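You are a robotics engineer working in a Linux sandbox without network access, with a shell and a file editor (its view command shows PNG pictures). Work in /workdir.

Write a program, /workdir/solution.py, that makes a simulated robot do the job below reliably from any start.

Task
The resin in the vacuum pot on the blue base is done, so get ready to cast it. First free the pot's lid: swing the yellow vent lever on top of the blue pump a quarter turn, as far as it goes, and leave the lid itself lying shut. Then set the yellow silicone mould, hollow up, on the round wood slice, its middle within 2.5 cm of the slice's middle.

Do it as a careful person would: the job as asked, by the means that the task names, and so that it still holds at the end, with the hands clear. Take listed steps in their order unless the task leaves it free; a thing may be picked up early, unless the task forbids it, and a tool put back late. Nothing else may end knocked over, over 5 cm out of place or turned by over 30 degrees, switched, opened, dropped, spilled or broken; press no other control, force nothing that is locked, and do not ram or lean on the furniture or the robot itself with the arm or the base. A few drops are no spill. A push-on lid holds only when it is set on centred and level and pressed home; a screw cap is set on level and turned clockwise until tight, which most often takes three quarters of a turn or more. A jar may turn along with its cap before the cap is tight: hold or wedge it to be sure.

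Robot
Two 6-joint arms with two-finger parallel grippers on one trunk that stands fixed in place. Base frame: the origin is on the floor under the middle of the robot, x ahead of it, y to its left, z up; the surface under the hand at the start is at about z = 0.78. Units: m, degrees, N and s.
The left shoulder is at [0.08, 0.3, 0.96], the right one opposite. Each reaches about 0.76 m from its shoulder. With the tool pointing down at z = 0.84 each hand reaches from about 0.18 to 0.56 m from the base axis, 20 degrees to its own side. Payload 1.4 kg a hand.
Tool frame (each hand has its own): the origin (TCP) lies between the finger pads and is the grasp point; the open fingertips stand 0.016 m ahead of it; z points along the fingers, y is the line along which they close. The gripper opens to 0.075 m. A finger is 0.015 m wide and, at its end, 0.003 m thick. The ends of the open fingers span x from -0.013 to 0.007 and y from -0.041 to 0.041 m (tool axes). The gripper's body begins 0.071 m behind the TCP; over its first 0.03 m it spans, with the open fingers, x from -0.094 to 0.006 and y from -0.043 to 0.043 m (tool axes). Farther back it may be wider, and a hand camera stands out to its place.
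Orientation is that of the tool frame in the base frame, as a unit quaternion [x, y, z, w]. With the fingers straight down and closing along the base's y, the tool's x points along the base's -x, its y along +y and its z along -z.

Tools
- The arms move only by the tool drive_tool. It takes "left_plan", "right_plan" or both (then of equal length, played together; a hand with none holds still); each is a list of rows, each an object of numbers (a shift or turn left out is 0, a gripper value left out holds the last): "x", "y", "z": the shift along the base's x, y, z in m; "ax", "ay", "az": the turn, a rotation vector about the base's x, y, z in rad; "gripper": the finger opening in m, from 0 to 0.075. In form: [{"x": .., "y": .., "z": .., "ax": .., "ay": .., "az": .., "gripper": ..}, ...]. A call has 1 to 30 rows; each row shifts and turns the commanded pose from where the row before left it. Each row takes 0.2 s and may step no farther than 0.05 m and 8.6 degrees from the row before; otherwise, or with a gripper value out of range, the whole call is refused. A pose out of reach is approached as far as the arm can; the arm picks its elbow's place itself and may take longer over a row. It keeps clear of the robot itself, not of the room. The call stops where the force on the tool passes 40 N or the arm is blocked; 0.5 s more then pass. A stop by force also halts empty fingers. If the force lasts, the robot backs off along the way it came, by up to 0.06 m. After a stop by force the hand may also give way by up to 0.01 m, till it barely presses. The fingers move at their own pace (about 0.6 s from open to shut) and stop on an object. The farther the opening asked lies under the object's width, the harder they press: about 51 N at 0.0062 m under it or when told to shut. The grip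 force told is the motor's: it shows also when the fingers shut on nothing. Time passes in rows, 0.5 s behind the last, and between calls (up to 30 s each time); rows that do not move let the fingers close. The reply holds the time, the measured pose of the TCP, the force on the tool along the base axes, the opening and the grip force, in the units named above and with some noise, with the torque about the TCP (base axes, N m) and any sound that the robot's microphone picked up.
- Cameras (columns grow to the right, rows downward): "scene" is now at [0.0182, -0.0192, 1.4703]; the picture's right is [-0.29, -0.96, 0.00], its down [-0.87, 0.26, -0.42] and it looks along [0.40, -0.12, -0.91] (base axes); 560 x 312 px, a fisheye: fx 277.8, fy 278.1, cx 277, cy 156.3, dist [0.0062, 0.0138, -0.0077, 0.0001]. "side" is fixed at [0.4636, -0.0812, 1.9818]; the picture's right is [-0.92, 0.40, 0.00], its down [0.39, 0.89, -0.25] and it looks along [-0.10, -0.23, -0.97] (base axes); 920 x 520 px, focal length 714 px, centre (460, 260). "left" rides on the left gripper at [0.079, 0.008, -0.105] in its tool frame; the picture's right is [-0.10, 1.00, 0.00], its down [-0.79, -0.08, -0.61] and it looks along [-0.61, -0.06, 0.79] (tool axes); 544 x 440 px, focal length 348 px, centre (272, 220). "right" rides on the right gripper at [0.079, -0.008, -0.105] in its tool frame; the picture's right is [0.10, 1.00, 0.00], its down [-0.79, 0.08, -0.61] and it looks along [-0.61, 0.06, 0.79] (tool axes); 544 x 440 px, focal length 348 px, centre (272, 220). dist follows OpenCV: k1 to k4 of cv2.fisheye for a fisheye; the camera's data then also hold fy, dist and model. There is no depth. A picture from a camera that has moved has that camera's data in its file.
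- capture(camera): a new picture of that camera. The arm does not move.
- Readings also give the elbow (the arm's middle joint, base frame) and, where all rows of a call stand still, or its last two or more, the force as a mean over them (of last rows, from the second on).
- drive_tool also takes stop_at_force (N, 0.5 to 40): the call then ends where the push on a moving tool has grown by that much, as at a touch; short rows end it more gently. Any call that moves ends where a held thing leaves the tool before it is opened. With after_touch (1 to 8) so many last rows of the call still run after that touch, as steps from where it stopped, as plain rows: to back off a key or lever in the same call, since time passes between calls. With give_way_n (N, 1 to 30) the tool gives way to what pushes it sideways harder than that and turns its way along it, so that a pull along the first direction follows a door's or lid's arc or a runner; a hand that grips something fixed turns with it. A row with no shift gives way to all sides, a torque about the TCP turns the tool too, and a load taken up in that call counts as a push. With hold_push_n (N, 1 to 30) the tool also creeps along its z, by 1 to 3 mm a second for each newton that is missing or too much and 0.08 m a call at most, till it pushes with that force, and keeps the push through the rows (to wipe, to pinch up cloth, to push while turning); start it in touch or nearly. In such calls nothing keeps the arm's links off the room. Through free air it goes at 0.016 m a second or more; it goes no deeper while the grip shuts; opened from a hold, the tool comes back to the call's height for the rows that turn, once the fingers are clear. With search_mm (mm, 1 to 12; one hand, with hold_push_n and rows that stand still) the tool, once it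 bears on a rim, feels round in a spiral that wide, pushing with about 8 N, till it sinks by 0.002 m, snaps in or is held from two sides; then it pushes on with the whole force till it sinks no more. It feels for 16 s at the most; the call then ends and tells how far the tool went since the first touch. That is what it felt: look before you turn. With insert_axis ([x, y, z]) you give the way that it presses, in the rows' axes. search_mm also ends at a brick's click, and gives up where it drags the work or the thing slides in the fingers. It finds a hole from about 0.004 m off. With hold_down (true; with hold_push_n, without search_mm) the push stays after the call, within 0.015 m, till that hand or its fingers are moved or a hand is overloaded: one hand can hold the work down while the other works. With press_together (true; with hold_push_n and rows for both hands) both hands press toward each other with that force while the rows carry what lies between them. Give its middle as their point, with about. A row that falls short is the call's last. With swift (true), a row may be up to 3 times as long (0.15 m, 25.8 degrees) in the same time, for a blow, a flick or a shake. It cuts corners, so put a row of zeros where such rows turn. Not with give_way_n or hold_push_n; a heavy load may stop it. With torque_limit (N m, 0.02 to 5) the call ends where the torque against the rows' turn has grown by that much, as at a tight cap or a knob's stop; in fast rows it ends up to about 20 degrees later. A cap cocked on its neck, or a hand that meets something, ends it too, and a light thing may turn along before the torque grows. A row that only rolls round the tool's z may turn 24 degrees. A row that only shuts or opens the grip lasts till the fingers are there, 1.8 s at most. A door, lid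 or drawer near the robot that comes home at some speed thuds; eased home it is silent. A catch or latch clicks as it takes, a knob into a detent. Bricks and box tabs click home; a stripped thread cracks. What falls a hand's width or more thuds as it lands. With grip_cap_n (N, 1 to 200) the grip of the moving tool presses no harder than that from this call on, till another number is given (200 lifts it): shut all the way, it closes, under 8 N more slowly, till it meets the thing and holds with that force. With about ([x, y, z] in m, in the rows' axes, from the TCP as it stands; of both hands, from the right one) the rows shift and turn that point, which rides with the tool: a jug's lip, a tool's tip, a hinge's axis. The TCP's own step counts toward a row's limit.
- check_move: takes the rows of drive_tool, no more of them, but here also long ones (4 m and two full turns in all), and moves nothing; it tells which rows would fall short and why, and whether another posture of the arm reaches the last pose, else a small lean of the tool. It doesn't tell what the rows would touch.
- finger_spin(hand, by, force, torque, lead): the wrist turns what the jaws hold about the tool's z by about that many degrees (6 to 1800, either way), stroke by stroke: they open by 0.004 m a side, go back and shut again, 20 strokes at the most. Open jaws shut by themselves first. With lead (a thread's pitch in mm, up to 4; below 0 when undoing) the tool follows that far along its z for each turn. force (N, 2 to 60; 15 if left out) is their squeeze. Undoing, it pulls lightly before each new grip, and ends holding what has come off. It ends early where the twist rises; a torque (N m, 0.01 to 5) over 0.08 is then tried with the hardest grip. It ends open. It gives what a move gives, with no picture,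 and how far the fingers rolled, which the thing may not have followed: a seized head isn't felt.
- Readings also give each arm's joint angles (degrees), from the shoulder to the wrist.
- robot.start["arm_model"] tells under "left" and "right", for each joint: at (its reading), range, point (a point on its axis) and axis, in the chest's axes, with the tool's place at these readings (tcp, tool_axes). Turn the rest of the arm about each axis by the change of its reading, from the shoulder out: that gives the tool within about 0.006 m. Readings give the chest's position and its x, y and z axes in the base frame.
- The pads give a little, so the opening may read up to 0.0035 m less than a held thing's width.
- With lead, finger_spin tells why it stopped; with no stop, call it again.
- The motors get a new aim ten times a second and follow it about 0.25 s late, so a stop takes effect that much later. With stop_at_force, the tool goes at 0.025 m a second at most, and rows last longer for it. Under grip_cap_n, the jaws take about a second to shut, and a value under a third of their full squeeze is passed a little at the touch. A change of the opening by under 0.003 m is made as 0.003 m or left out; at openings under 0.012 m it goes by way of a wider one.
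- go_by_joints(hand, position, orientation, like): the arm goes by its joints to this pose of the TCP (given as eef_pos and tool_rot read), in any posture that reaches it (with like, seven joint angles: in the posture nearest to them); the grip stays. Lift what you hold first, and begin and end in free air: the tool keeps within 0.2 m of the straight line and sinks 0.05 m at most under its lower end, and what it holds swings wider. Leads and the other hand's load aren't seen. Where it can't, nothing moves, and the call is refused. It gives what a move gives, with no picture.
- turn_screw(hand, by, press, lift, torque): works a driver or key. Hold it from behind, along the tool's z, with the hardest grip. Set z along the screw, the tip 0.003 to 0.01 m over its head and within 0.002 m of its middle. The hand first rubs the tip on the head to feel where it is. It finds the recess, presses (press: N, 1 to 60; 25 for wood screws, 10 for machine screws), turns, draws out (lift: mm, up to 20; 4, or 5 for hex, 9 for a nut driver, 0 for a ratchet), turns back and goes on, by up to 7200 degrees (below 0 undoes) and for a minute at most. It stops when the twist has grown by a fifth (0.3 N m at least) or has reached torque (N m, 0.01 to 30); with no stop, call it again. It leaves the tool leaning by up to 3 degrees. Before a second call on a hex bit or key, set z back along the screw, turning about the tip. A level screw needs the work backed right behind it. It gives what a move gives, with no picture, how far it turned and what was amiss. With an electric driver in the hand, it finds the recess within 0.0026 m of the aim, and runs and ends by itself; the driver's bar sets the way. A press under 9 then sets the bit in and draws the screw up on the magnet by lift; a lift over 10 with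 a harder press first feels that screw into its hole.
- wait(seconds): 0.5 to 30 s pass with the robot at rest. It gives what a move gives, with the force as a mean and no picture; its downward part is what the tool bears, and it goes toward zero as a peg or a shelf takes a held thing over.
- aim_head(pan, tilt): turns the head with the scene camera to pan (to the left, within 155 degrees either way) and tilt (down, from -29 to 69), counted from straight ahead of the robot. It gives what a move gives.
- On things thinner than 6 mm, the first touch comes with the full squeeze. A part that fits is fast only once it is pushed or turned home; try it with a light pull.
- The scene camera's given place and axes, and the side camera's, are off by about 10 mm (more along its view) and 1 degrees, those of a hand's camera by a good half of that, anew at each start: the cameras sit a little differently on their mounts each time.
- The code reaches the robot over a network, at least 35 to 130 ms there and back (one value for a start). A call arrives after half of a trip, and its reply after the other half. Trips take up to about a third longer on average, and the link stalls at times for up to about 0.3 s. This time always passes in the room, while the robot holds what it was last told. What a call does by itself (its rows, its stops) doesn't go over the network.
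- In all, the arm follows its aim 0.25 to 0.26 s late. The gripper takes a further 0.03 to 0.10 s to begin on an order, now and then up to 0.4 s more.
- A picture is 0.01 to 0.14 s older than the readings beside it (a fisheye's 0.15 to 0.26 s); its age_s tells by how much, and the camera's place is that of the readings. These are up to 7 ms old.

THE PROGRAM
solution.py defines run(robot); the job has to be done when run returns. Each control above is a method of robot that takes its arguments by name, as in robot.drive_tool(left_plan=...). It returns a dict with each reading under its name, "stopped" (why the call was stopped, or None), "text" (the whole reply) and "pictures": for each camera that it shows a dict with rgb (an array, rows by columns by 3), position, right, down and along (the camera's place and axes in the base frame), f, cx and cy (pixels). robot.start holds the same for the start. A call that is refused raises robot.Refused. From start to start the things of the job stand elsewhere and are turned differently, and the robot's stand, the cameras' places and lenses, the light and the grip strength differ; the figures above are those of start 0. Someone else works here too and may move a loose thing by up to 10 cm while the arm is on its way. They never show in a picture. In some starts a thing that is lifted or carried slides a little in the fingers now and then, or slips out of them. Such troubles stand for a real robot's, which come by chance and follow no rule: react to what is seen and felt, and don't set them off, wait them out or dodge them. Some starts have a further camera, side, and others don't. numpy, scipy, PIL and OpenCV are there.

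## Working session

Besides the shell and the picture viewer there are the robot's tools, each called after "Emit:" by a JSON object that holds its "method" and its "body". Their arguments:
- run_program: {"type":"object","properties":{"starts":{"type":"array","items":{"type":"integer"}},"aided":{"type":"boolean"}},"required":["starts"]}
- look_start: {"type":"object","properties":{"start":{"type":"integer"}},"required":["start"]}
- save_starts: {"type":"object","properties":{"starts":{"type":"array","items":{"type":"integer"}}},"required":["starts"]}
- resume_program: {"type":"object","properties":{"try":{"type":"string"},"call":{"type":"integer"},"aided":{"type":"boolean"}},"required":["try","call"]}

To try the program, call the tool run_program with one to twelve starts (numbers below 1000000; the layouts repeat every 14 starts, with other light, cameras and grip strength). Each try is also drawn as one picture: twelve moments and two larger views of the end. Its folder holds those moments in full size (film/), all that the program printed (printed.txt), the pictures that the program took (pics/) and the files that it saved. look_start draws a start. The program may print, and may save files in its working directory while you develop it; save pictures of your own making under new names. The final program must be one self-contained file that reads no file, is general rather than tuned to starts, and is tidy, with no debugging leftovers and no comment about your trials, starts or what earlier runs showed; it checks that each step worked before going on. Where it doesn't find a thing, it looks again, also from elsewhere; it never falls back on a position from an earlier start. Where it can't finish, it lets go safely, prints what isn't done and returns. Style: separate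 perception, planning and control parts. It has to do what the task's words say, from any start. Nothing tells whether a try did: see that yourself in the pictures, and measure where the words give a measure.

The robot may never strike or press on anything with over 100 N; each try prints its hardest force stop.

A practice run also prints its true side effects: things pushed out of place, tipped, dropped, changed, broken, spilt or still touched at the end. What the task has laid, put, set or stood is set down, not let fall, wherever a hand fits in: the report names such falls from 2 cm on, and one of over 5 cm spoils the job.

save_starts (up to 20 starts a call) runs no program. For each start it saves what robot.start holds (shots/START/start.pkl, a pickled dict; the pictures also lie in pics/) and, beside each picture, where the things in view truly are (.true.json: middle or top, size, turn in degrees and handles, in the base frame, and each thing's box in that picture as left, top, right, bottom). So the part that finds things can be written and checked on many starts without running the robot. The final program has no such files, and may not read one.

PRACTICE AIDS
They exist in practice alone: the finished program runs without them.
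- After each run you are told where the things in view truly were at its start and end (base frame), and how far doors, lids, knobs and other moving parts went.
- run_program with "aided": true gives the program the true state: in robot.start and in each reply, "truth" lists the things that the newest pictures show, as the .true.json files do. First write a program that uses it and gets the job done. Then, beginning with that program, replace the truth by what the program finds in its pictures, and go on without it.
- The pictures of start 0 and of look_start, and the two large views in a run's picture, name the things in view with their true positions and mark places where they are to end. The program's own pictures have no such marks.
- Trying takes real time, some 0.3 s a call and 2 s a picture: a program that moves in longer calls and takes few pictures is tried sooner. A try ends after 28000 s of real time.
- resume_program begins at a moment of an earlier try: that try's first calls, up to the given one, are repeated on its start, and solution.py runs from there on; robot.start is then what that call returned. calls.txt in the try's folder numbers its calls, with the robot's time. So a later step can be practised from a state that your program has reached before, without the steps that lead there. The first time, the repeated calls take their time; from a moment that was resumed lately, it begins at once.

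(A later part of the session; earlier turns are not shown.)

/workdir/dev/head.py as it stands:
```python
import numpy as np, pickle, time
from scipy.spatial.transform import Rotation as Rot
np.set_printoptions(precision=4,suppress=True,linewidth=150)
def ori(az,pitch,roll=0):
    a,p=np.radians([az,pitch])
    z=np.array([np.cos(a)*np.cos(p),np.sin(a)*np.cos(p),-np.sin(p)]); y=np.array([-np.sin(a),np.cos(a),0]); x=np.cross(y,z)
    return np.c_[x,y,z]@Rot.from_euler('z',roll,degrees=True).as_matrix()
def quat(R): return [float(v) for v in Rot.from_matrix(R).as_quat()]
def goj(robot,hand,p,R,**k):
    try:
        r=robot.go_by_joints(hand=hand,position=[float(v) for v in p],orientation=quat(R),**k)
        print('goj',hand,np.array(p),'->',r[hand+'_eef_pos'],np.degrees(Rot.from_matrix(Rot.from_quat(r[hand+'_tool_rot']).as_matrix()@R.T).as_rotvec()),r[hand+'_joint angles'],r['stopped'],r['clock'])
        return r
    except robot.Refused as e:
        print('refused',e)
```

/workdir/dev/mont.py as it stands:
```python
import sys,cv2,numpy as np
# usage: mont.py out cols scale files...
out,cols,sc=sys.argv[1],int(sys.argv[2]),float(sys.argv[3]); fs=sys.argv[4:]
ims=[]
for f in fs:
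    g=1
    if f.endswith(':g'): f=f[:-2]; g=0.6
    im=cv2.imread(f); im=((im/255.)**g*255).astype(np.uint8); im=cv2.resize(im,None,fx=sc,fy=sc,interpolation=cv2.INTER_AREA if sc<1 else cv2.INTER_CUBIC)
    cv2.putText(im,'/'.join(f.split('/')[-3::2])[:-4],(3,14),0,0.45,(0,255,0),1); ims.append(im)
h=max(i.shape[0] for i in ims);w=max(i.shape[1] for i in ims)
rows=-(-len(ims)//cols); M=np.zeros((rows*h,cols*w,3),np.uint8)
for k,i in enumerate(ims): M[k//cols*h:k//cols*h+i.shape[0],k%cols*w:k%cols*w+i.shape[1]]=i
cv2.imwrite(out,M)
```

View /workdir/dev/m0.png

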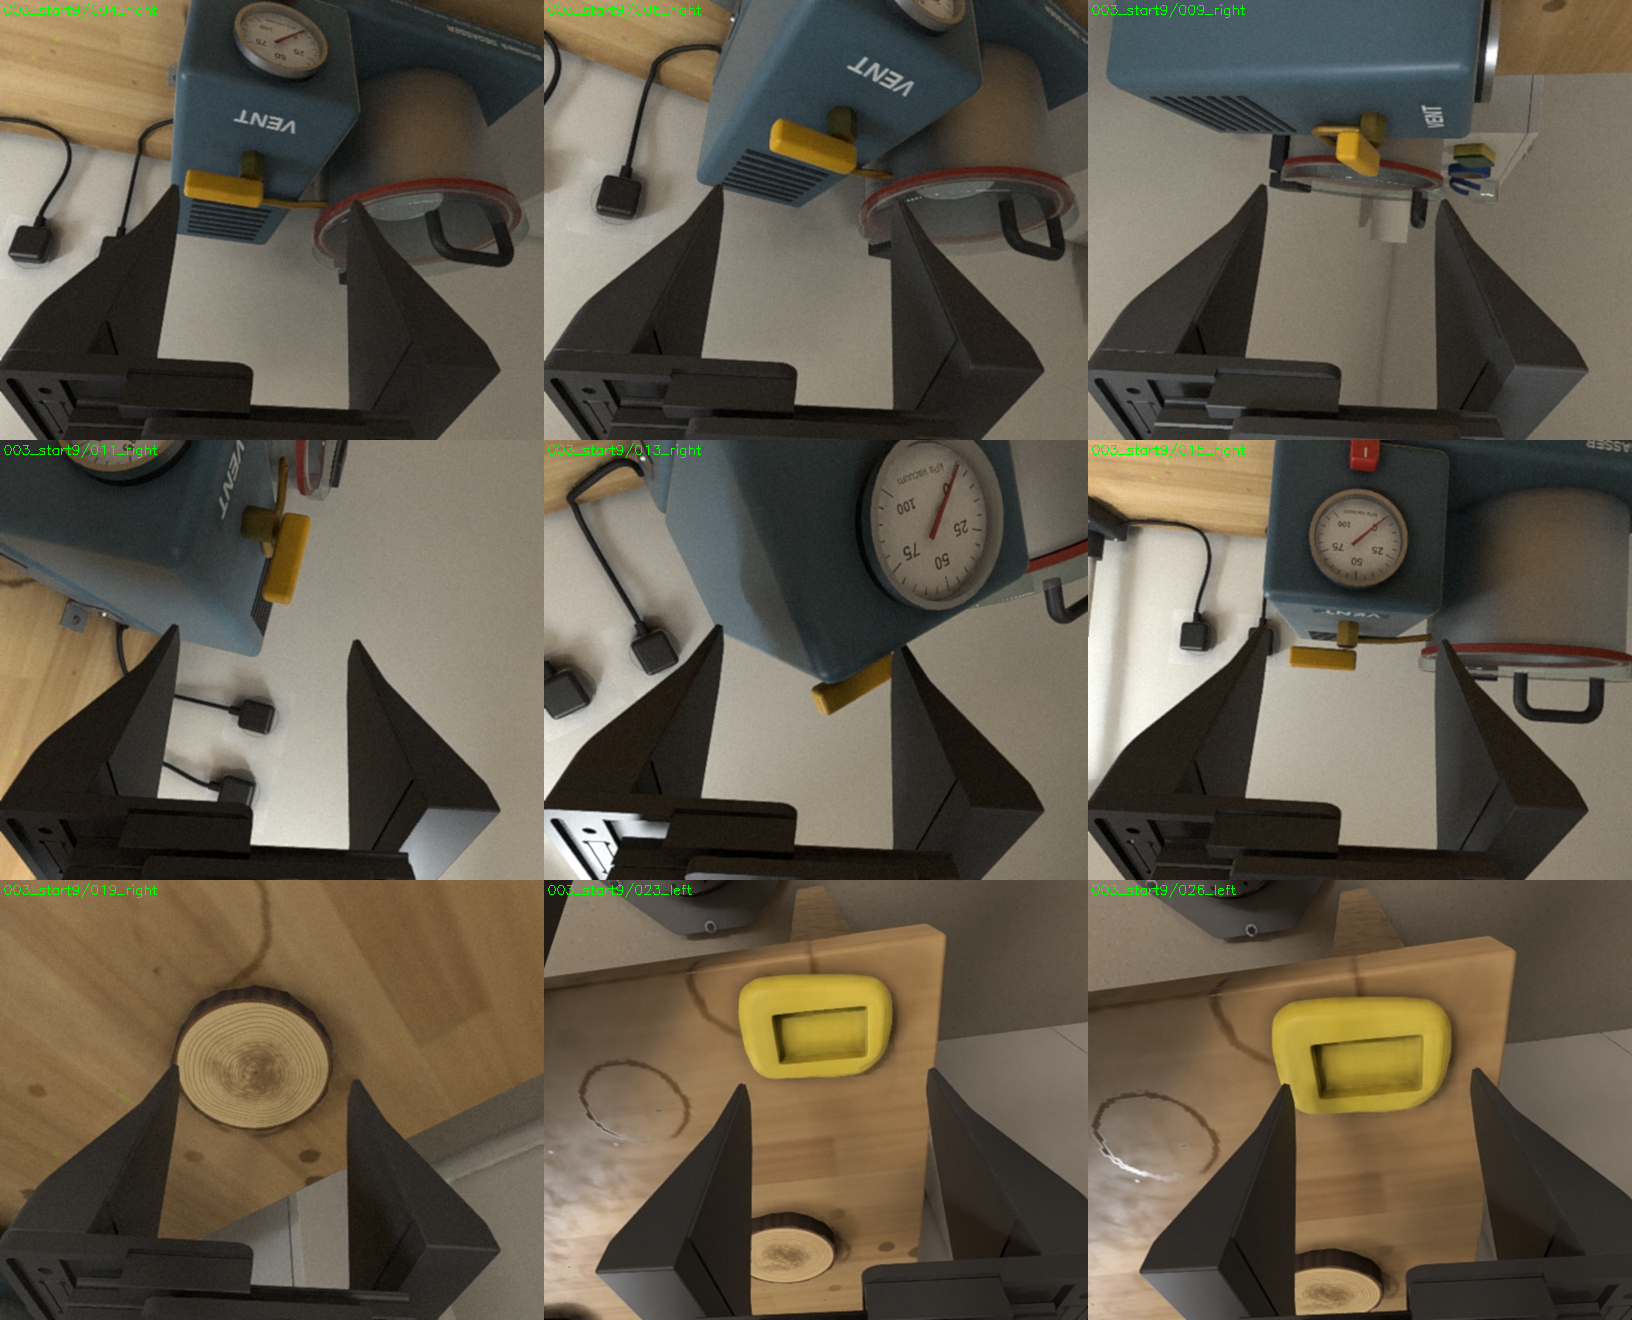

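```bash
cd /workdir; cat > dev/kin2.py <<'E'
import numpy as np
def unit(v):
    v=np.asarray(v,float); return v/np.linalg.norm(v)
def wrap(a): return (a+180.0)%360.0-180.0
class ArmModel:
    """Closed-form kinematics of one arm: base yaw, three pitch joints, wrist yaw, roll."""
    MOVING=[0,1,3,4,5,6]
    def __init__(self,start,side):
        m=start['arm_model'][side]
        pt=np.array(m['point'])+start['chest position']; ax=np.array(m['axis'])
        tcp=np.array(m['tcp'])+start['chest position']; R=np.array(m['tool_axes']).T
        self.base=np.array([pt[0,0],pt[0,1],pt[1,2]])
        self.shoulder=np.linalg.norm(pt[1]-self.base)
        wrist=pt[5]+ax[5]*np.dot(pt[6]-pt[5],ax[5])
        self.upper=np.linalg.norm(pt[3]-pt[1]); self.fore=np.linalg.norm(pt[4]-pt[3]); self.link=np.linalg.norm(wrist-pt[4])
        self.wrist_in_tool=R.T@(wrist-tcp)
        angles,axes,_,_=self._geometry(tcp,R)
        self.sign=np.sign(np.sum(axes*ax[self.MOVING],axis=1))
        self.zero=np.array(m['at'])[self.MOVING]-self.sign*angles
        self.range=np.array(m['range'])[self.MOVING]
    def _geometry(self,p,R):
        up=np.array([0,0,1.0])
        w=p+R@self.wrist_in_tool
        out=unit((w-self.base)*[1,1,0]); side=np.cross(up,out)
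        z=R[:,2]; ahead=unit(z-side*np.dot(z,side)); normal=np.cross(ahead,side)
        sh=self.base+self.shoulder*out; knuckle=w-self.link*ahead
        r,h=np.dot(knuckle-sh,out),knuckle[2]-sh[2]; d=np.hypot(r,h)
        bend=np.arccos(np.clip((d*d-self.upper**2-self.fore**2)/(2*self.upper*self.fore),-1,1))
        dip=-np.arctan2(h,r)-np.arctan2(self.fore*np.sin(bend),self.upper+self.fore*np.cos(bend))
        pitch=np.arctan2(-ahead[2],np.dot(ahead,out))
        ang=[np.arctan2(out[1],out[0]),dip,bend,pitch-dip-bend,np.arcsin(np.clip(np.dot(z,side),-1,1)),np.arctan2(np.dot(normal,R[:,1]),-np.dot(normal,R[:,0]))]
        elbow=sh+self.upper*(np.cos(dip)*out-np.sin(dip)*up)
        return np.degrees(ang),np.array([up,side,side,side,normal,z]),self.upper+self.fore-d,np.array([sh,elbow,knuckle,w])
    def solve(self,p,R):
        a,_,slack,pts=self._geometry(np.asarray(p,float),R)
        q=wrap(self.zero+self.sign*a)
        return q,slack,np.min(np.minimum(q-self.range[:,0],self.range[:,1]-q)),pts
if __name__=='__main__':
    import pickle,sys
    from kin import *
    np.set_printoptions(precision=3,suppress=True,linewidth=150)
    for s in (0,1):
      d=pickle.load(open(f'shots/{s}/start.pkl','rb'))
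      for side in ('left','right'):
        A=Arm(d,side);B=ArmModel(d,side)
        for q in ([10,40,0,80,20,60,30],[-30,60,0,40,-20,130,-70]):
            print(q,B.solve(*A.fk(q))[:3])
    for piv,h in (((0.75,0.022),0),((0.75,0.072),0),((0.617,-0.515),-45),((0.546,-0.515),-45),((0.528,0.7),90)):
        Rp=Rot.from_euler('z',h,degrees=True).as_matrix()
        for side in ('left','right'):
            B=ArmModel(d,side); res=[]
            for pitch in (0,5,10,15,20,25,30,35,40,45):
                best=None
                for a in range(-20,91,2):
                    f=np.array([np.cos(np.radians(a)),np.sin(np.radians(a)),0]);n=np.array([-f[1],f[0],0])
                    R=ori(a+h,pitch);ok=True
                    for F in (np.array([.006,-.04,.957])+.012*f-.012*n,np.array([-.028,.005,.957])):
                        p=np.r_[piv,0]+Rp@F-R@[0,-.0375,.016]
                        q,sl,mg,_=B.solve(p,R); ok&=sl>0.003 and mg>3
                    if ok: best=a
                res.append((pitch,best))
            print(piv,side,[r for r in res if r[1] is not None])
E
cd dev; ln -sfn ../shots shots; python3 kin2.py
```

```text
[10, 40, 0, 80, 20, 60, 30] (array([ 9.999, 39.996, 80.002, 20.   , 60.002, 30.   ]), np.float64(0.08378497295804532), np.float64(58.00226381216103))
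[-30, 60, 0, 40, -20, 130, -70] (array([-30.   ,  59.985,  40.024, -20.01 , 130.001, -70.001]), np.float64(0.013473181460345485), np.float64(38.02408946132471))
[10, 40, 0, 80, 20, 60, 30] (array([10.009, 39.983, 80.035, 19.978, 60.004, 30.009]), np.float64(0.08398440792299494), np.float64(58.00433075968084))
[-30, 60, 0, 40, -20, 130, -70] (array([-30.   ,  60.007,  39.985, -19.993, 129.998, -70.001]), np.float64(0.013478621255219814), np.float64(37.985066522146866))
[10, 40, 0, 80, 20, 60, 30] (array([10.   , 40.01 , 79.993, 19.999, 59.997, 30.   ]), np.float64(0.08392039204652918), np.float64(57.99699999077842))
[-30, 60, 0, 40, -20, 130, -70] (array([-30.   ,  60.02 ,  39.979, -19.997, 129.998, -69.994]), np.float64(0.013490375671341814), np.float64(37.97862626646662))
[10, 40, 0, 80, 20, 60, 30] (array([10.   , 40.009, 80.001, 19.991, 59.999, 29.999]), np.float64(0.08388648008412802), np.float64(57.998993391997686))
[-30, 60, 0, 40, -20, 130, -70] (array([-30.001,  60.018,  40.   , -20.017, 129.999, -69.998]), np.float64(0.013492091570214804), np.float64(38.000411952698755))
(0.75, 0.022) left [(0, 2), (5, -4)]
(0.75, 0.022) right [(0, 58), (5, 54), (10, 48)]
(0.75, 0.072) left [(0, 18), (5, 14), (10, 8), (15, -4)]
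(0.75, 0.072) right [(0, 48)]
(0.617, -0.515) left []
(0.617, -0.515) right [(0, 88), (5, 90), (10, 90), (15, 90), (20, 88), (25, 86), (30, 84), (35, 82), (40, 78), (45, 72)]
(0.546, -0.515) left []
(0.546, -0.515) right [(0, 82), (5, 88), (10, 90), (15, 90), (20, 90), (25, 90), (30, 90), (35, 90), (40, 90), (45, 90)]
(0.528, 0.7) left [(0, 16), (5, 16), (10, 12), (15, 8), (20, 6), (25, 0), (30, -4), (35, -14)]
(0.528, 0.7) right []
```

```bash
cd /workdir; sed -n '1,/^if __name__/p' dev/kin2.py | sed '$d' > dev/kinlib.py
cat > dev/ctl.py <<'E'
def rz(a): return Rot.from_euler('z',a,degrees=True).as_matrix()
def dirv(a): return np.array([np.cos(np.radians(a)),np.sin(np.radians(a)),0.0])
class Hand:
    def __init__(s,robot,side):
        s.robot=robot;s.side=side;s.model=ArmModel(robot.start,side);s.take(robot.start);s.cp,s.cR=s.p.copy(),s.R.copy()
    def take(s,r):
        s.r=r;s.p=np.array(r[s.side+'_eef_pos']);s.R=Rot.from_quat(r[s.side+'_tool_rot']).as_matrix();s.f=np.array(r[s.side+'_ft_force']);s.gap=r[s.side+'_finger_gap']
        if r['stopped']: s.cp,s.cR=s.p.copy(),s.R.copy();print('STOP',r['stopped'])
        return r
    def goj(s,p,R):
        s.cp,s.cR=np.array(p,float),R
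        return s.take(s.robot.go_by_joints(hand=s.side,position=[float(v) for v in p],orientation=quat(R)))
    def move(s,pts,R=None,step=0.03,grip=None,**k):
        rows=[]
        for p in pts:
            R=s.cR if R is None else R
            d=np.array(p)-s.cp;w=Rot.from_matrix(R@s.cR.T).as_rotvec()
            n=int(max(1,np.ceil(np.linalg.norm(d)/step),np.ceil(np.linalg.norm(w)/0.12)))
            for i in range(n):
                row=dict(zip(['x','y','z','ax','ay','az'],map(float,np.r_[d,w]/n)))
                if grip is not None: row['gripper']=grip
                rows.append(row)
            s.cp,s.cR=np.array(p,float),R
        return s.take(s.robot.drive_tool(**{s.side+'_plan':rows},**k))
    def err(s): return (s.p-s.cp)*1000,np.degrees(Rot.from_matrix(s.R@s.cR.T).as_rotvec())
def thing(r,name):
    t=[t for t in r.get('truth',[]) if t['name']==name]
    return t[0] if t else None
E
cat dev/head.py dev/kinlib.py dev/ctl.py > solution.py; cat >> solution.py <<'E'
def run(robot):
    v=thing(robot.start,'vent valve'); piv=np.array(v['pivot']); d=np.array(v['handles'][0])-piv
    h=round((np.degrees(np.arctan2(d[1],d[0]))+90)/45)*45; Rp=rz(h); O=np.r_[piv[:2],0]
    if h==90: side,a,pitch='left',12,10
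    elif h==0: side,a,pitch=('right',54,5) if piv[1]<0.05 else ('right',46,0)
    else: side,a,pitch='right',65,35
    H=Hand(robot,side)
    f=dirv(a);n=dirv(a+90);zf=np.array([0,0,0.955]);tip=np.array([0,-.0375,.016])
    def tcp(F,R): return O+Rp@F-R@tip
    R=ori(a+h,pitch)
    H.move([H.p+[0,0,0.17]],step=0.045)
    c0=np.array([.006,-.04,0])+zf
    F0=c0+.012*f-.012*n
    H.goj(tcp(F0-0.10*f+[0,0,.08],ori(a+h,40)),ori(a+h,40)); print(H.err())
    robot.capture(camera=side)
    H.move([tcp(F0-0.06*f,R)],R); print(H.err())
    robot.capture(camera=side)
    H.move([tcp(F0,R)],R,step=0.015); print(H.err())
    bias=H.cp-H.p
    H.move([tcp(F0,R)+bias],R,step=0.015); print(H.err(),H.f)
    robot.capture(camera=side)
    for th in (0,10,20,30,45,60,75,90,100,110):
        t_=min(th,90)
        u=dirv(-90-t_);t=dirv(-180-t_);delta=90-t_-a
        F=(0.04*u-0.006*t+0.012*f if delta>0 else 0.028*u-0.006*t)+zf+0.004*(n if delta>0 else t)+(th-t_)*0.0005*t
        r=H.move([tcp(F,R)+bias],R,step=0.005)
        print(th,'err',H.err(),'force',Rp.T@H.f,'now',(thing(r,'vent valve') or {}).get('now'))
        if th in (30,110): robot.capture(camera=side)
    H.move([H.cp-Rp@[0,0.02,0]],step=0.01)
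    r=H.move([H.cp-Rp@f*0.06],step=0.02)
    print((thing(robot.capture(camera=side),'vent valve') or {}).get('now'))
E
```

```text
(no output)
```

Emit:
{"method": "run_program", "body": {"starts": [0,1,3,10], "aided": true}}

```text
start 0: the program ran to its end; ended at 19 s after 23 calls; force stops 0; side effects: none; picture: runs/004_start0/film.png
truly, at the start (base frame, m): vent valve middle [0.569, -0.562, 0.959], turned to 0.0 degrees (shut 0.0, open 90.0); yellow silicone mould middle [0.374, -0.099, 0.788], turned -60.0 degrees; large wood slice face top [0.39, -0.237, 0.794], turned 168.0 degrees; rusty nail middle [0.157, -0.695, 0.785], turned -118.0 degrees; kitchen scale tare button middle [0.236, -0.544, 0.799], slid to -0.0 (shut 0.0, open 0.002); rusty nail middle [0.202, -0.742, 0.785], turned -90.0 degrees; big rusty nail middle [0.088, -0.698, 0.786], turned -142.0 degrees; kitchen scale middle [0.337, -0.563, 0.789], turned -133.0 degrees; dry piece of bark middle [0.172, -0.792, 0.786], turned -135.0 degrees; compass middle [0.08, -0.764, 0.79], turned -118.0 degrees; wooden stirring stick middle [0.344, -0.879, 0.784], turned -49.0 degrees; foam brush middle [0.06, -0.915, 0.79], turned -166.0 degrees; wooden stirring stick middle [0.331, -0.892, 0.784], turned -44.0 degrees; wooden stirring stick middle [0.317, -0.906, 0.784], turned -39.0 degrees; resin-coated bark middle [-0.033, -0.861, 0.787], turned -135.0 degrees; vacuum pump switch middle [0.535, -0.504, 0.838], turned to -14.0 degrees (shut -14.0, open 14.0)
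truly, at the end (base frame, m): vent valve middle [0.569, -0.538, 0.959], turned to 90.0 degrees (shut 0.0, open 90.0); yellow silicone mould middle [0.374, -0.099, 0.788], turned -60.0 degrees; large wood slice face top [0.39, -0.237, 0.794], turned 168.0 degrees; vacuum gauge needle middle [0.538, -0.501, 0.888], turned to -0.0 degrees (shut 0.0, open 275.0); vacuum pump switch middle [0.535, -0.504, 0.838], turned to -14.0 degrees (shut -14.0, open 14.0); kitchen scale middle [0.337, -0.563, 0.789], turned -133.0 degrees; degasser lid middle [0.733, -0.475, 0.954], turned to -0.0 degrees (shut 0.0, open 100.0); plastic cup middle [0.73, -0.472, 0.871], turned -135.0 degrees; kitchen scale tare button middle [0.236, -0.544, 0.799], slid to -0.0 (shut 0.0, open 0.002); vacuum degasser cord middle [0.655, -0.765, 0.815]; vacuum degasser plug middle [0.677, -0.804, 0.93], turned -135.0 degrees; rough wood slice middle [0.39, -0.237, 0.787], turned -142.0 degrees; work lamp plug middle [0.613, -0.868, 0.93], turned -135.0 degrees; work lamp cord middle [0.581, -0.867, 0.816]; wooden stirring stick middle [0.344, -0.879, 0.784], turned -49.0 degrees; wooden stirring stick middle [0.331, -0.892, 0.784], turned -44.0 degrees
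truly, parts that move: vent valve turns from 0 (shut) to 90 (open) degrees: 0 at the start, 0 to 90 on the way, 90 at the end; kitchen scale tare button slides from 0 (shut) to 2 (open) mm: -0 at the start, -0 to -0 on the way, -0 at the end; vacuum pump switch turns from -14 (shut) to 14 (open) degrees: -14 at the start, -14 to -14 on the way, -14 at the end; work lamp arm turns from 0 (shut) to -75 (open) degrees: 0 at the start, 0 to 0 on the way, 0 at the end; degasser lid turns from 0 (shut) to 100 (open) degrees: -0 at the start, -0 to -0 on the way, -0 at the end; vacuum gauge needle turns from 0 (shut) to 275 (open) degrees: -0 at the start, -0 to -0 on the way, -0 at the end
(array([-1.5264,  0.5546,  3.7154]), array([-0.5365, -0.3111,  0.0534]))
(array([-2.3156, -2.3356, -0.4772]), array([-0.4487,  0.3852, -0.0601]))
(array([-2.9971,  1.0432,  2.9228]), array([0.1141, 0.1208, 0.1905]))
(array([-3.6943,  0.4863,  3.0456]), array([0.062 , 0.1116, 0.2905])) [-4.2  2.1 -1. ]
0 err (array([-0.522 , -1.7487, -7.5544]), array([0.4373, 0.9582, 0.0488])) force [ 6.8589 -0.495   0.8   ] now 1.4
10 err (array([ 0.861 , -3.5177, -7.5544]), array([0.0485, 0.2125, 0.0476])) force [10.6773 -0.7778  1.1   ] now 7.9
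20 err (array([ 0.753 , -4.7331, -6.9544]), array([-0.2129,  0.22  ,  0.0258])) force [6.5054 0.4243 0.2   ] now 16.1
30 err (array([ 0.1729, -5.2339, -6.8544]), array([-0.3268,  0.3034, -0.2695])) force [6.8589 0.0707 0.2   ] now 23.8
45 err (array([ 0.0446, -8.6126, -7.2544]), array([-0.636 ,  0.3023, -0.4433])) force [ 6.9296 -0.9899 -0.5   ] now 29.8
60 err (array([ -1.8918, -11.2277,  -7.1544]), array([-0.7815,  0.5905, -1.0168])) force [ 6.4347 -1.2021 -1.1   ] now 38.7
75 err (array([-2.9067, -9.5806, -7.3544]), array([-0.4661,  1.1664, -1.0593])) force [ 3.8184 -2.2627 -0.8   ] now 55.3
90 err (array([-4.1422, -9.0974, -7.9544]), array([-0.2275,  1.3127, -1.2993])) force [ 3.182  -1.3435  0.5   ] now 69.9
100 err (array([-5.6777, -7.6329, -7.9544]), array([ 0.0806,  1.6273, -1.2422])) force [ 1.9799 -1.5556 -0.3   ] now 81.1
110 err (array([-6.8132, -7.2685, -8.3544]), array([ 0.206 ,  1.8058, -1.2983])) force [ 0.4243 -2.8284 -0.4   ] now 90.0
90.0

start 1: the program crashed; ended at 2 s after 2 calls; force stops 0; side effects: none; picture: runs/004_start1/film.png
truly, at the start (base frame, m): vent valve middle [0.545, 0.7, 0.959], turned to 0.0 degrees (shut 0.0, open 90.0); yellow silicone mould middle [0.381, 0.172, 0.788], turned -136.0 degrees; large wood slice face top [0.294, 0.327, 0.794], turned 138.0 degrees; plastic cup middle [0.368, 0.75, 0.871], turned 0.0 degrees; degasser lid middle [0.368, 0.754, 0.954], turned to -0.0 degrees (shut 0.0, open 100.0); sponge middle [-0.06, 0.63, 0.816]; rough wood slice middle [0.294, 0.327, 0.787], turned -172.0 degrees
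truly, at the end (base frame, m): vent valve middle [0.545, 0.7, 0.959], turned to 0.0 degrees (shut 0.0, open 90.0); yellow silicone mould middle [0.381, 0.172, 0.788], turned -136.0 degrees; large wood slice face top [0.294, 0.327, 0.794], turned 138.0 degrees; degasser lid middle [0.368, 0.754, 0.954], turned to -0.0 degrees (shut 0.0, open 100.0); plastic cup middle [0.368, 0.75, 0.871], turned 0.0 degrees; sponge middle [-0.06, 0.63, 0.816]; rough wood slice middle [0.294, 0.327, 0.787], turned -172.0 degrees
truly, parts that move: vent valve turns from 0 (shut) to 90 (open) degrees: 0 at the start, 0 to 0 on the way, 0 at the end; degasser lid turns from 0 (shut) to 100 (open) degrees: -0 at the start, -0 to -0 on the way, -0 at the end
Traceback (most recent call last):
  File "solution.py", line 94, in run
    H.goj(tcp(F0-0.10*f+[0,0,.08],ori(a+h,40)),ori(a+h,40)); print(H.err())
    ~~~~~^^^^^^^^^^^^^^^^^^^^^^^^^^^^^^^^^^^^^^^^^^^^^^^^^^
  File "solution.py", line 64, in goj
    return s.take(s.robot.go_by_joints(hand=s.side,position=[float(v) for v in p],orientation=quat(R)))
                  ~~~~~~~~~~~~~~~~~~~~^^^^^^^^^^^^^^^^^^^^^^^^^^^^^^^^^^^^^^^^^^^^^^^^^^^^^^^^^^^^^^^^
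Refused: it found no way there; nothing moved

start 3: the program crashed; ended at 2 s after 2 calls; force stops 0; side effects: none; picture: runs/004_start3/film.png
truly, at the start (base frame, m): vent valve middle [0.75, 0.005, 0.959], turned to 0.0 degrees (shut 0.0, open 90.0); yellow silicone mould middle [0.23, 0.075, 0.788], turned 70.0 degrees; large wood slice face top [0.247, 0.209, 0.794], turned -96.0 degrees; kitchen scale tare button middle [0.441, -0.152, 0.799], slid to -0.0 (shut 0.0, open 0.002); big rusty nail middle [0.506, -0.432, 0.786], turned -97.0 degrees; rusty nail middle [0.553, -0.38, 0.785], turned -73.0 degrees; rough wood slice middle [0.247, 0.209, 0.787], turned -46.0 degrees; rusty nail middle [0.508, -0.465, 0.785], turned 34.0 degrees; big rusty nail middle [0.484, -0.479, 0.786], turned 124.0 degrees; rusty nail middle [0.532, -0.484, 0.785], turned -117.0 degrees; rusty nail middle [0.618, -0.383, 0.785], turned -45.0 degrees; compass middle [0.546, -0.484, 0.79], turned -73.0 degrees; kitchen scale middle [0.525, -0.094, 0.789], turned -88.0 degrees; dry piece of bark middle [0.631, -0.438, 0.786], turned -90.0 degrees; resin-wet nail middle [0.52, -0.629, 0.792], turned -90.0 degrees; resin-wet nail middle [0.515, -0.631, 0.792], turned 91.0 degrees
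truly, at the end (base frame, m): vent valve middle [0.75, 0.005, 0.959], turned to 0.0 degrees (shut 0.0, open 90.0); yellow silicone mould middle [0.23, 0.075, 0.788], turned 70.0 degrees; large wood slice face top [0.247, 0.209, 0.794], turned -96.0 degrees; rough wood slice middle [0.247, 0.209, 0.787], turned -46.0 degrees; kitchen scale tare button middle [0.441, -0.152, 0.799], slid to -0.0 (shut 0.0, open 0.002); big rusty nail middle [0.506, -0.432, 0.786], turned -97.0 degrees; rusty nail middle [0.553, -0.38, 0.785], turned -73.0 degrees; rusty nail middle [0.508, -0.465, 0.785], turned 34.0 degrees; big rusty nail middle [0.484, -0.479, 0.786], turned 124.0 degrees; rusty nail middle [0.532, -0.484, 0.785], turned -117.0 degrees; compass needle middle [0.544, -0.485, 0.792], turned to 0.0 degrees (shut 0.0, open 360.0); compass middle [0.546, -0.484, 0.79], turned -73.0 degrees; rusty nail middle [0.618, -0.383, 0.785], turned -45.0 degrees; kitchen scale middle [0.525, -0.094, 0.789], turned -88.0 degrees; dry piece of bark middle [0.631, -0.438, 0.786], turned -90.0 degrees; vacuum pump switch middle [0.685, 0.022, 0.838], turned to -14.0 degrees (shut -14.0, open 14.0)
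truly, parts that move: vent valve turns from 0 (shut) to 90 (open) degrees: 0 at the start, 0 to 0 on the way, 0 at the end; kitchen scale tare button slides from 0 (shut) to 2 (open) mm: -0 at the start, -0 to -0 on the way, -0 at the end; vacuum pump switch turns from -14 (shut) to 14 (open) degrees: -14 at the start, -14 to -14 on the way, -14 at the end; compass needle turns from 0 (shut) to 360 (open) degrees: 0 at the start, 0 to 0 on the way, 0 at the end
Traceback (most recent call last):
  File "solution.py", line 94, in run
    H.goj(tcp(F0-0.10*f+[0,0,.08],ori(a+h,40)),ori(a+h,40)); print(H.err())
    ~~~~~^^^^^^^^^^^^^^^^^^^^^^^^^^^^^^^^^^^^^^^^^^^^^^^^^^
  File "solution.py", line 64, in goj
    return s.take(s.robot.go_by_joints(hand=s.side,position=[float(v) for v in p],orientation=quat(R)))
                  ~~~~~~~~~~~~~~~~~~~~^^^^^^^^^^^^^^^^^^^^^^^^^^^^^^^^^^^^^^^^^^^^^^^^^^^^^^^^^^^^^^^^
Refused: it found no way there; nothing moved

start 10: the program crashed; ended at 2 s after 2 calls; force stops 0; side effects: none; picture: runs/004_start10/film.png
truly, at the start (base frame, m): vent valve middle [0.75, 0.055, 0.959], turned to 0.0 degrees (shut 0.0, open 90.0); yellow silicone mould middle [0.231, 0.275, 0.788], turned -137.0 degrees; large wood slice face top [0.394, 0.23, 0.794], turned -148.0 degrees; rough wood slice middle [0.394, 0.23, 0.787], turned -98.0 degrees; big rusty nail middle [0.506, -0.382, 0.786], turned -97.0 degrees; rusty nail middle [0.553, -0.33, 0.785], turned -73.0 degrees; big rusty nail middle [0.484, -0.429, 0.786], turned 124.0 degrees; rusty nail middle [0.508, -0.415, 0.785], turned 34.0 degrees; rusty nail middle [0.532, -0.434, 0.785], turned -117.0 degrees; rusty nail middle [0.618, -0.333, 0.785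], turned -45.0 degrees; kitchen scale tare button middle [0.441, -0.073, 0.799], slid to -0.0 (shut 0.0, open 0.002); dry piece of bark middle [0.631, -0.388, 0.786], turned -90.0 degrees; resin-wet nail middle [0.52, -0.579, 0.792], turned -90.0 degrees; resin-wet nail middle [0.515, -0.581, 0.792], turned 91.0 degrees; kitchen scale middle [0.525, -0.015, 0.789], turned -88.0 degrees; resin-wet nail middle [0.525, -0.584, 0.792], turned 91.0 degrees
truly, at the end (base frame, m): vent valve middle [0.75, 0.055, 0.959], turned to 0.0 degrees (shut 0.0, open 90.0); yellow silicone mould middle [0.231, 0.275, 0.788], turned -137.0 degrees; large wood slice face top [0.394, 0.23, 0.794], turned -148.0 degrees; rough wood slice middle [0.394, 0.23, 0.787], turned -98.0 degrees; big rusty nail middle [0.506, -0.382, 0.786], turned -97.0 degrees; big rusty nail middle [0.484, -0.429, 0.786], turned 124.0 degrees; rusty nail middle [0.553, -0.33, 0.785], turned -73.0 degrees; rusty nail middle [0.508, -0.415, 0.785], turned 34.0 degrees; rusty nail middle [0.532, -0.434, 0.785], turned -117.0 degrees; compass needle middle [0.544, -0.435, 0.792], turned to 0.0 degrees (shut 0.0, open 360.0); compass middle [0.546, -0.434, 0.79], turned -73.0 degrees; kitchen scale tare button middle [0.441, -0.073, 0.799], slid to -0.0 (shut 0.0, open 0.002); rusty nail middle [0.618, -0.333, 0.785], turned -45.0 degrees; dry piece of bark middle [0.631, -0.388, 0.786], turned -90.0 degrees; kitchen scale middle [0.525, -0.015, 0.789], turned -88.0 degrees; vacuum pump switch middle [0.685, 0.072, 0.838], turned to -14.0 degrees (shut -14.0, open 14.0)
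truly, parts that move: vent valve turns from 0 (shut) to 90 (open) degrees: 0 at the start, 0 to 0 on the way, 0 at the end; kitchen scale tare button slides from 0 (shut) to 2 (open) mm: -0 at the start, -0 to -0 on the way, -0 at the end; vacuum pump switch turns from -14 (shut) to 14 (open) degrees: -14 at the start, -14 to -14 on the way, -14 at the end; compass needle turns from 0 (shut) to 360 (open) degrees: 0 at the start, 0 to 0 on the way, 0 at the end
Traceback (most recent call last):
  File "solution.py", line 94, in run
    H.goj(tcp(F0-0.10*f+[0,0,.08],ori(a+h,40)),ori(a+h,40)); print(H.err())
    ~~~~~^^^^^^^^^^^^^^^^^^^^^^^^^^^^^^^^^^^^^^^^^^^^^^^^^^
  File "solution.py", line 64, in goj
    return s.take(s.robot.go_by_joints(hand=s.side,position=[float(v) for v in p],orientation=quat(R)))
                  ~~~~~~~~~~~~~~~~~~~~^^^^^^^^^^^^^^^^^^^^^^^^^^^^^^^^^^^^^^^^^^^^^^^^^^^^^^^^^^^^^^^^
Refused: it found no way there; nothing moved
```

```bash
cd /workdir; python3 - <<'E'
s=open('solution.py').read()
s=s.replace("""    H.goj(tcp(F0-0.10*f+[0,0,.08],ori(a+h,40)),ori(a+h,40)); print(H.err())
""","""    Rl=ori(a+h-10,40); back=unit((H.model.base-O)*[1,1,0]); pl=tcp(F0-0.06*f+[0,0,.07],Rl)
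    while H.model.solve(pl,Rl)[1]<0.01: pl=pl+0.005*back
    H.goj(pl,Rl); print(Rp.T@(pl-O))
""")
s=s.replace("def run(robot):","import builtins\nLOG=open('log.txt','w')\ndef print(*a): builtins.print(*a,file=LOG,flush=True)\nnp.set_printoptions(precision=1)\ndef run(robot):")
s=s.replace("print(Rp.T@(pl-O))","print(Rp.T@(pl-O)*1000)")
s=s.replace("def err(s): return (s.p-s.cp)*1000,np.degrees(Rot.from_matrix(s.R@s.cR.T).as_rotvec())","def err(s): return str((s.p-s.cp)*1000)+str(np.degrees(Rot.from_matrix(s.R@s.cR.T).as_rotvec()))")
open('solution.py','w').write(s)
E
```

```text
(no output)
```

Emit:
{"method": "run_program", "body": {"starts": [1,3,10], "aided": true}}

```text
start 1: the program ran to its end; ended at 21 s after 23 calls; force stops 0; side effects: none; picture: runs/005_start1/film.png
truly, at the start (base frame, m): vent valve middle [0.545, 0.7, 0.959], turned to 0.0 degrees (shut 0.0, open 90.0); yellow silicone mould middle [0.381, 0.172, 0.788], turned -136.0 degrees; large wood slice face top [0.294, 0.327, 0.794], turned 138.0 degrees; plastic cup middle [0.368, 0.75, 0.871], turned 0.0 degrees; degasser lid middle [0.368, 0.754, 0.954], turned to -0.0 degrees (shut 0.0, open 100.0); sponge middle [-0.06, 0.63, 0.816]; rough wood slice middle [0.294, 0.327, 0.787], turned -172.0 degrees
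truly, at the end (base frame, m): vent valve middle [0.528, 0.683, 0.959], turned to 90.0 degrees (shut 0.0, open 90.0); yellow silicone mould middle [0.381, 0.172, 0.788], turned -136.0 degrees; large wood slice face top [0.294, 0.327, 0.794], turned 138.0 degrees; vacuum gauge needle middle [0.524, 0.634, 0.888], turned to -0.0 degrees (shut 0.0, open 275.0); degasser lid middle [0.368, 0.754, 0.954], turned to -0.0 degrees (shut 0.0, open 100.0); plastic cup middle [0.368, 0.75, 0.871], turned 0.0 degrees; kitchen scale middle [0.71, 0.521, 0.789], turned 2.0 degrees; vacuum degasser cord middle [0.628, 0.904, 0.815]; vacuum degasser plug middle [0.64, 0.947, 0.93], turned 0.0 degrees; rough wood slice middle [0.294, 0.327, 0.787], turned -172.0 degrees; work lamp plug middle [0.73, 0.947, 0.93], turned 0.0 degrees; work lamp cord middle [0.752, 0.924, 0.816]
truly, parts that move: vent valve turns from 0 (shut) to 90 (open) degrees: 0 at the start, 0 to 90 on the way, 90 at the end; degasser lid turns from 0 (shut) to 100 (open) degrees: -0 at the start, -0 to -0 on the way, -0 at the end; vacuum gauge needle turns from 0 (shut) to 275 (open) degrees: -0 at the start, -0 to -0 on the way, -0 at the end

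start 3: the program ran to its end; ended at 20 s after 23 calls; force stops 0; side effects: none; picture: runs/005_start3/film.png
truly, at the start (base frame, m): vent valve middle [0.75, 0.005, 0.959], turned to 0.0 degrees (shut 0.0, open 90.0); yellow silicone mould middle [0.23, 0.075, 0.788], turned 70.0 degrees; large wood slice face top [0.247, 0.209, 0.794], turned -96.0 degrees; kitchen scale tare button middle [0.441, -0.152, 0.799], slid to -0.0 (shut 0.0, open 0.002); big rusty nail middle [0.506, -0.432, 0.786], turned -97.0 degrees; rusty nail middle [0.553, -0.38, 0.785], turned -73.0 degrees; rough wood slice middle [0.247, 0.209, 0.787], turned -46.0 degrees; rusty nail middle [0.508, -0.465, 0.785], turned 34.0 degrees; big rusty nail middle [0.484, -0.479, 0.786], turned 124.0 degrees; rusty nail middle [0.532, -0.484, 0.785], turned -117.0 degrees; rusty nail middle [0.618, -0.383, 0.785], turned -45.0 degrees; compass middle [0.546, -0.484, 0.79], turned -73.0 degrees; kitchen scale middle [0.525, -0.094, 0.789], turned -88.0 degrees; dry piece of bark middle [0.631, -0.438, 0.786], turned -90.0 degrees; resin-wet nail middle [0.52, -0.629, 0.792], turned -90.0 degrees; resin-wet nail middle [0.515, -0.631, 0.792], turned 91.0 degrees
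truly, at the end (base frame, m): vent valve middle [0.75, 0.005, 0.959], turned to 0.0 degrees (shut 0.0, open 90.0); yellow silicone mould middle [0.23, 0.075, 0.788], turned 70.0 degrees; large wood slice face top [0.247, 0.209, 0.794], turned -96.0 degrees; vacuum gauge needle middle [0.684, 0.026, 0.888], turned to -0.0 degrees (shut 0.0, open 275.0); vacuum pump switch middle [0.685, 0.022, 0.838], turned to -14.0 degrees (shut -14.0, open 14.0); kitchen scale middle [0.525, -0.094, 0.789], turned -88.0 degrees; rough wood slice middle [0.247, 0.209, 0.787], turned -46.0 degrees; degasser lid middle [0.804, 0.182, 0.954], turned to -0.0 degrees (shut 0.0, open 100.0); plastic cup middle [0.8, 0.182, 0.871], turned -90.0 degrees; kitchen scale tare button middle [0.441, -0.152, 0.799], slid to -0.0 (shut 0.0, open 0.002); vacuum degasser cord middle [0.954, -0.078, 0.815]; vacuum degasser plug middle [0.997, -0.09, 0.93], turned -90.0 degrees; work lamp plug middle [0.997, -0.18, 0.93], turned -90.0 degrees; work lamp cord middle [0.974, -0.202, 0.816]; wooden stirring stick middle [0.815, -0.378, 0.784], turned -4.0 degrees; sponge middle [0.68, 0.61, 0.816]
truly, parts that move: vent valve turns from 0 (shut) to 90 (open) degrees: 0 at the start, 0 to 0 on the way, 0 at the end; kitchen scale tare button slides from 0 (shut) to 2 (open) mm: -0 at the start, -0 to -0 on the way, -0 at the end; vacuum pump switch turns from -14 (shut) to 14 (open) degrees: -14 at the start, -14 to -14 on the way, -14 at the end; degasser lid turns from 0 (shut) to 100 (open) degrees: -0 at the start, -0 to -0 on the way, -0 at the end; work lamp arm turns from 0 (shut) to -75 (open) degrees: 0 at the start, 0 to 0 on the way, 0 at the end; vacuum gauge needle turns from 0 (shut)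 to 275 (open) degrees: -0 at the start, -0 to -0 on the way, -0 at the end; work lamp switch turns from -14 (shut) to 14 (open) degrees: 14 at the start, 14 to 14 on the way, 14 at the end

start 10: the program ran to its end; ended at 21 s after 23 calls; force stops 0; side effects: none; picture: runs/005_start10/film.png
truly, at the start (base frame, m): vent valve middle [0.75, 0.055, 0.959], turned to 0.0 degrees (shut 0.0, open 90.0); yellow silicone mould middle [0.231, 0.275, 0.788], turned -137.0 degrees; large wood slice face top [0.394, 0.23, 0.794], turned -148.0 degrees; rough wood slice middle [0.394, 0.23, 0.787], turned -98.0 degrees; big rusty nail middle [0.506, -0.382, 0.786], turned -97.0 degrees; rusty nail middle [0.553, -0.33, 0.785], turned -73.0 degrees; big rusty nail middle [0.484, -0.429, 0.786], turned 124.0 degrees; rusty nail middle [0.508, -0.415, 0.785], turned 34.0 degrees; rusty nail middle [0.532, -0.434, 0.785], turned -117.0 degrees; rusty nail middle [0.618, -0.333, 0.785], turned -45.0 degrees; kitchen scale tare button middle [0.441, -0.073, 0.799], slid to -0.0 (shut 0.0, open 0.002); dry piece of bark middle [0.631, -0.388, 0.786], turned -90.0 degrees; resin-wet nail middle [0.52, -0.579, 0.792], turned -90.0 degrees; resin-wet nail middle [0.515, -0.581, 0.792], turned 91.0 degrees; kitchen scale middle [0.525, -0.015, 0.789], turned -88.0 degrees; resin-wet nail middle [0.525, -0.584, 0.792], turned 91.0 degrees
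truly, at the end (base frame, m): vent valve middle [0.75, 0.055, 0.959], turned to 0.9 degrees (shut 0.0, open 90.0); yellow silicone mould middle [0.231, 0.275, 0.788], turned -137.0 degrees; large wood slice face top [0.394, 0.23, 0.794], turned -148.0 degrees; vacuum gauge needle middle [0.684, 0.076, 0.888], turned to -0.0 degrees (shut 0.0, open 275.0); vacuum pump switch middle [0.685, 0.072, 0.838], turned to -14.0 degrees (shut -14.0, open 14.0); rough wood slice middle [0.394, 0.23, 0.787], turned -98.0 degrees; kitchen scale middle [0.525, -0.015, 0.789], turned -88.0 degrees; kitchen scale tare button middle [0.441, -0.073, 0.799], slid to -0.0 (shut 0.0, open 0.002); degasser lid middle [0.804, 0.232, 0.954], turned to -0.0 degrees (shut 0.0, open 100.0); plastic cup middle [0.8, 0.232, 0.871], turned -90.0 degrees; vacuum degasser cord middle [0.954, -0.028, 0.815]; vacuum degasser plug middle [0.997, -0.04, 0.93], turned -90.0 degrees; work lamp plug middle [0.997, -0.13, 0.93], turned -90.0 degrees; work lamp cord middle [0.974, -0.152, 0.816]; wooden stirring stick middle [0.815, -0.328, 0.784], turned -4.0 degrees; dry piece of bark middle [0.631, -0.388, 0.786], turned -90.0 degrees
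truly, parts that move: vent valve turns from 0 (shut) to 90 (open) degrees: 0 at the start, 0 to 0.9 on the way, 0.9 at the end; kitchen scale tare button slides from 0 (shut) to 2 (open) mm: -0 at the start, -0 to -0 on the way, -0 at the end; vacuum pump switch turns from -14 (shut) to 14 (open) degrees: -14 at the start, -14 to -14 on the way, -14 at the end; degasser lid turns from 0 (shut) to 100 (open) degrees: -0 at the start, -0 to -0 on the way, -0 at the end; work lamp arm turns from 0 (shut) to -75 (open) degrees: 0 at the start, 0 to 0 on the way, 0 at the end; vacuum gauge needle turns from 0 (shut) to 275 (open) degrees: -0 at the start, -0 to -0 on the way, -0 at the end; work lamp switch turns from -14 (shut) to 14 (open) degrees: 14 at the start, 14 to 14 on the way, 14 at the end
```

```bash
cd /workdir; for s in 1 3 10; do cat runs/005_start$s/log.txt; echo; done; python3 dev/mont.py dev/m0.png 5 0.62 $(ls runs/005_start1/pics/*_left.png | sed -n 2,6p) $(ls runs/005_start3/pics/*_right.png | sed -n 2,6p) $(ls runs/005_start10/pics/*_right.png | sed -n 2,6p)
```

```text
[-110.5   43.8 1035.3]
[-3.6  0.6  0. ][-0.7  0.7 -0.1]
[ 0.5 -2.   3.4][ 0.2 -0.3  0.1]
[ 0.1 -1.7  7.5][ 0.2 -0.4  0.1] [-5.9 -3.5  0.1]
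0 err [ 10.1  -2.1 -12.2][-1.  -1.  -1.7] force [  5.4 -14.9  -0.8] now 4.5
10 err [  9.7  -0.4 -12.4][-1.3 -0.8 -2. ] force [ 2.  -4.2 -1.9] now 11.1
20 err [  9.5   0.5 -12.1][-1.3 -0.7 -2. ] force [ 4.  -8.2 -1.9] now 20.0
30 err [  8.7  -0.8 -11.5][-1.4 -0.5 -1.9] force [  3.3 -10.4  -1.2] now 31.4
45 err [  7.8  -1.  -11.1][-1.5 -0.3 -1.8] force [  4.4 -13.2  -1.2] now 46.7
60 err [  6.6  -1.5 -11.1][-1.5  0.2 -1.7] force [ 1.  -9.1 -1. ] now 62.3
75 err [  6.2  -0.8 -10.7][-1.5  0.5 -1.5] force [ 1.9 -8.  -0.4] now 76.5
90 err [  7.5  -1.4 -11.3][-1.3 -0.  -1.4] force [  3.1 -10.4  -1.1] now 89.3
100 err [ 11.9  -1.6 -12. ][-1.3 -1.1 -1.8] force [  2.8 -10.2  -1.8] now 90.0
110 err [ 16.2  -1.9 -12.9][-1.5 -2.4 -2.7] force [  4.  -10.8  -2.2] now 90.0
90.0

[-138.  -109.7 1035.3]
[-1.2  0.8  1.1][-0.6  0.2 -0.2]
[-0.1 -3.   4.3][-0.2 -0.7  0.2]
[ 0.5 -2.1  8.6][-0.2 -1.1  0.1] [-16.4  -4.1   0. ]
0 err [ 6.  -6.   1.4][-0.2 -1.5 -0.8] force [16.3  2.9 -0.6] now 0.0
10 err [ 5.6 -5.   1. ][-0.3 -1.5 -0.7] force [11.2  2.2  0.1] now 0.0
20 err [ 5.3 -4.4  1.2][-0.3 -1.5 -0.7] force [12.3  3.1 -0.7] now 0.0
30 err [ 5.9 -4.8  1. ][-0.3 -1.4 -0.7] force [8.8 2.6 0.5] now 0.0
45 err [ 7.6 -5.9  1.2][-0.3 -1.4 -0.9] force [11.4  3.  -1. ] now 0.0
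60 err [ 7.9 -7.8  1.2][-0.3 -1.3 -1.2] force [ 8.4  2.5 -0.4] now 0.0
75 err [ 7.  -5.6  1.4][-0.1 -1.3 -0.6] force [ 9.7  2.5 -1.4] now 0.0
90 err [ 5.4 -5.3  1.5][-0.1 -1.2 -0.5] force [ 7.   1.6 -1.5] now 0.0
100 err [ 1.7 -2.6  1.5][-0.2 -0.8 -0. ] force [-6.1 -2.8 -0.1] now 0.0
110 err [ 1.  -0.6  8.5][-0.  -1.2  0.2] force [-10.9  -4.9   0.6] now 0.0
0.0

[-147.5 -111.9 1035.3]
[-1.9  1.4 -3. ][-0.4  0.5 -0. ]
[ 0.4 -1.1  7.5][ 0.1 -0.8  0.2]
[ 0.7 -1.9 13.5][ 0.3 -1.2  0.2] [ 1.6 -0.5  2.6]
0 err [ 3.3 -4.6 -6.5][-0.1 -0.1 -0.2] force [ 3.6  0.9 -1.6] now 0.0
10 err [ 2.1 -3.4 -5.6][-0.2 -0.2 -0.3] force [15.7  7.1 -3.5] now 0.9
20 err [ 2.5 -2.4 -5.8][-0.3 -0.1 -0. ] force [12.7  4.7 -2.3] now 0.9
30 err [ 2.7 -1.9 -6. ][-0.3 -0.1 -0. ] force [ 9.2  3.1 -2.6] now 0.9
45 err [ 2.6 -2.2 -6.2][-0.2 -0.1 -0.1] force [11.9  4.1 -1.2] now 0.9
60 err [ 2.7 -2.  -6.3][-0.3 -0.3 -0.1] force [ 4.5  1.5 -0.8] now 0.9
75 err [ 3.3 -3.7 -6.3][-0.3 -0.4 -0.3] force [1.  0.2 0.5] now 0.9
90 err [ 1.2 -2.  -4.3][-0.4 -0.4 -0.1] force [-4.6 -2.3 -1.6] now 0.9
100 err [-0.5 -2.  -0.9][-0.2 -0.5  0.2] force [-5.6 -2.9  0.1] now 0.9
110 err [ 0.3 -1.3  9. ][ 0.3 -1.2  0.2] force [-6.5 -4.9  1.5] now 0.9
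0.9
```

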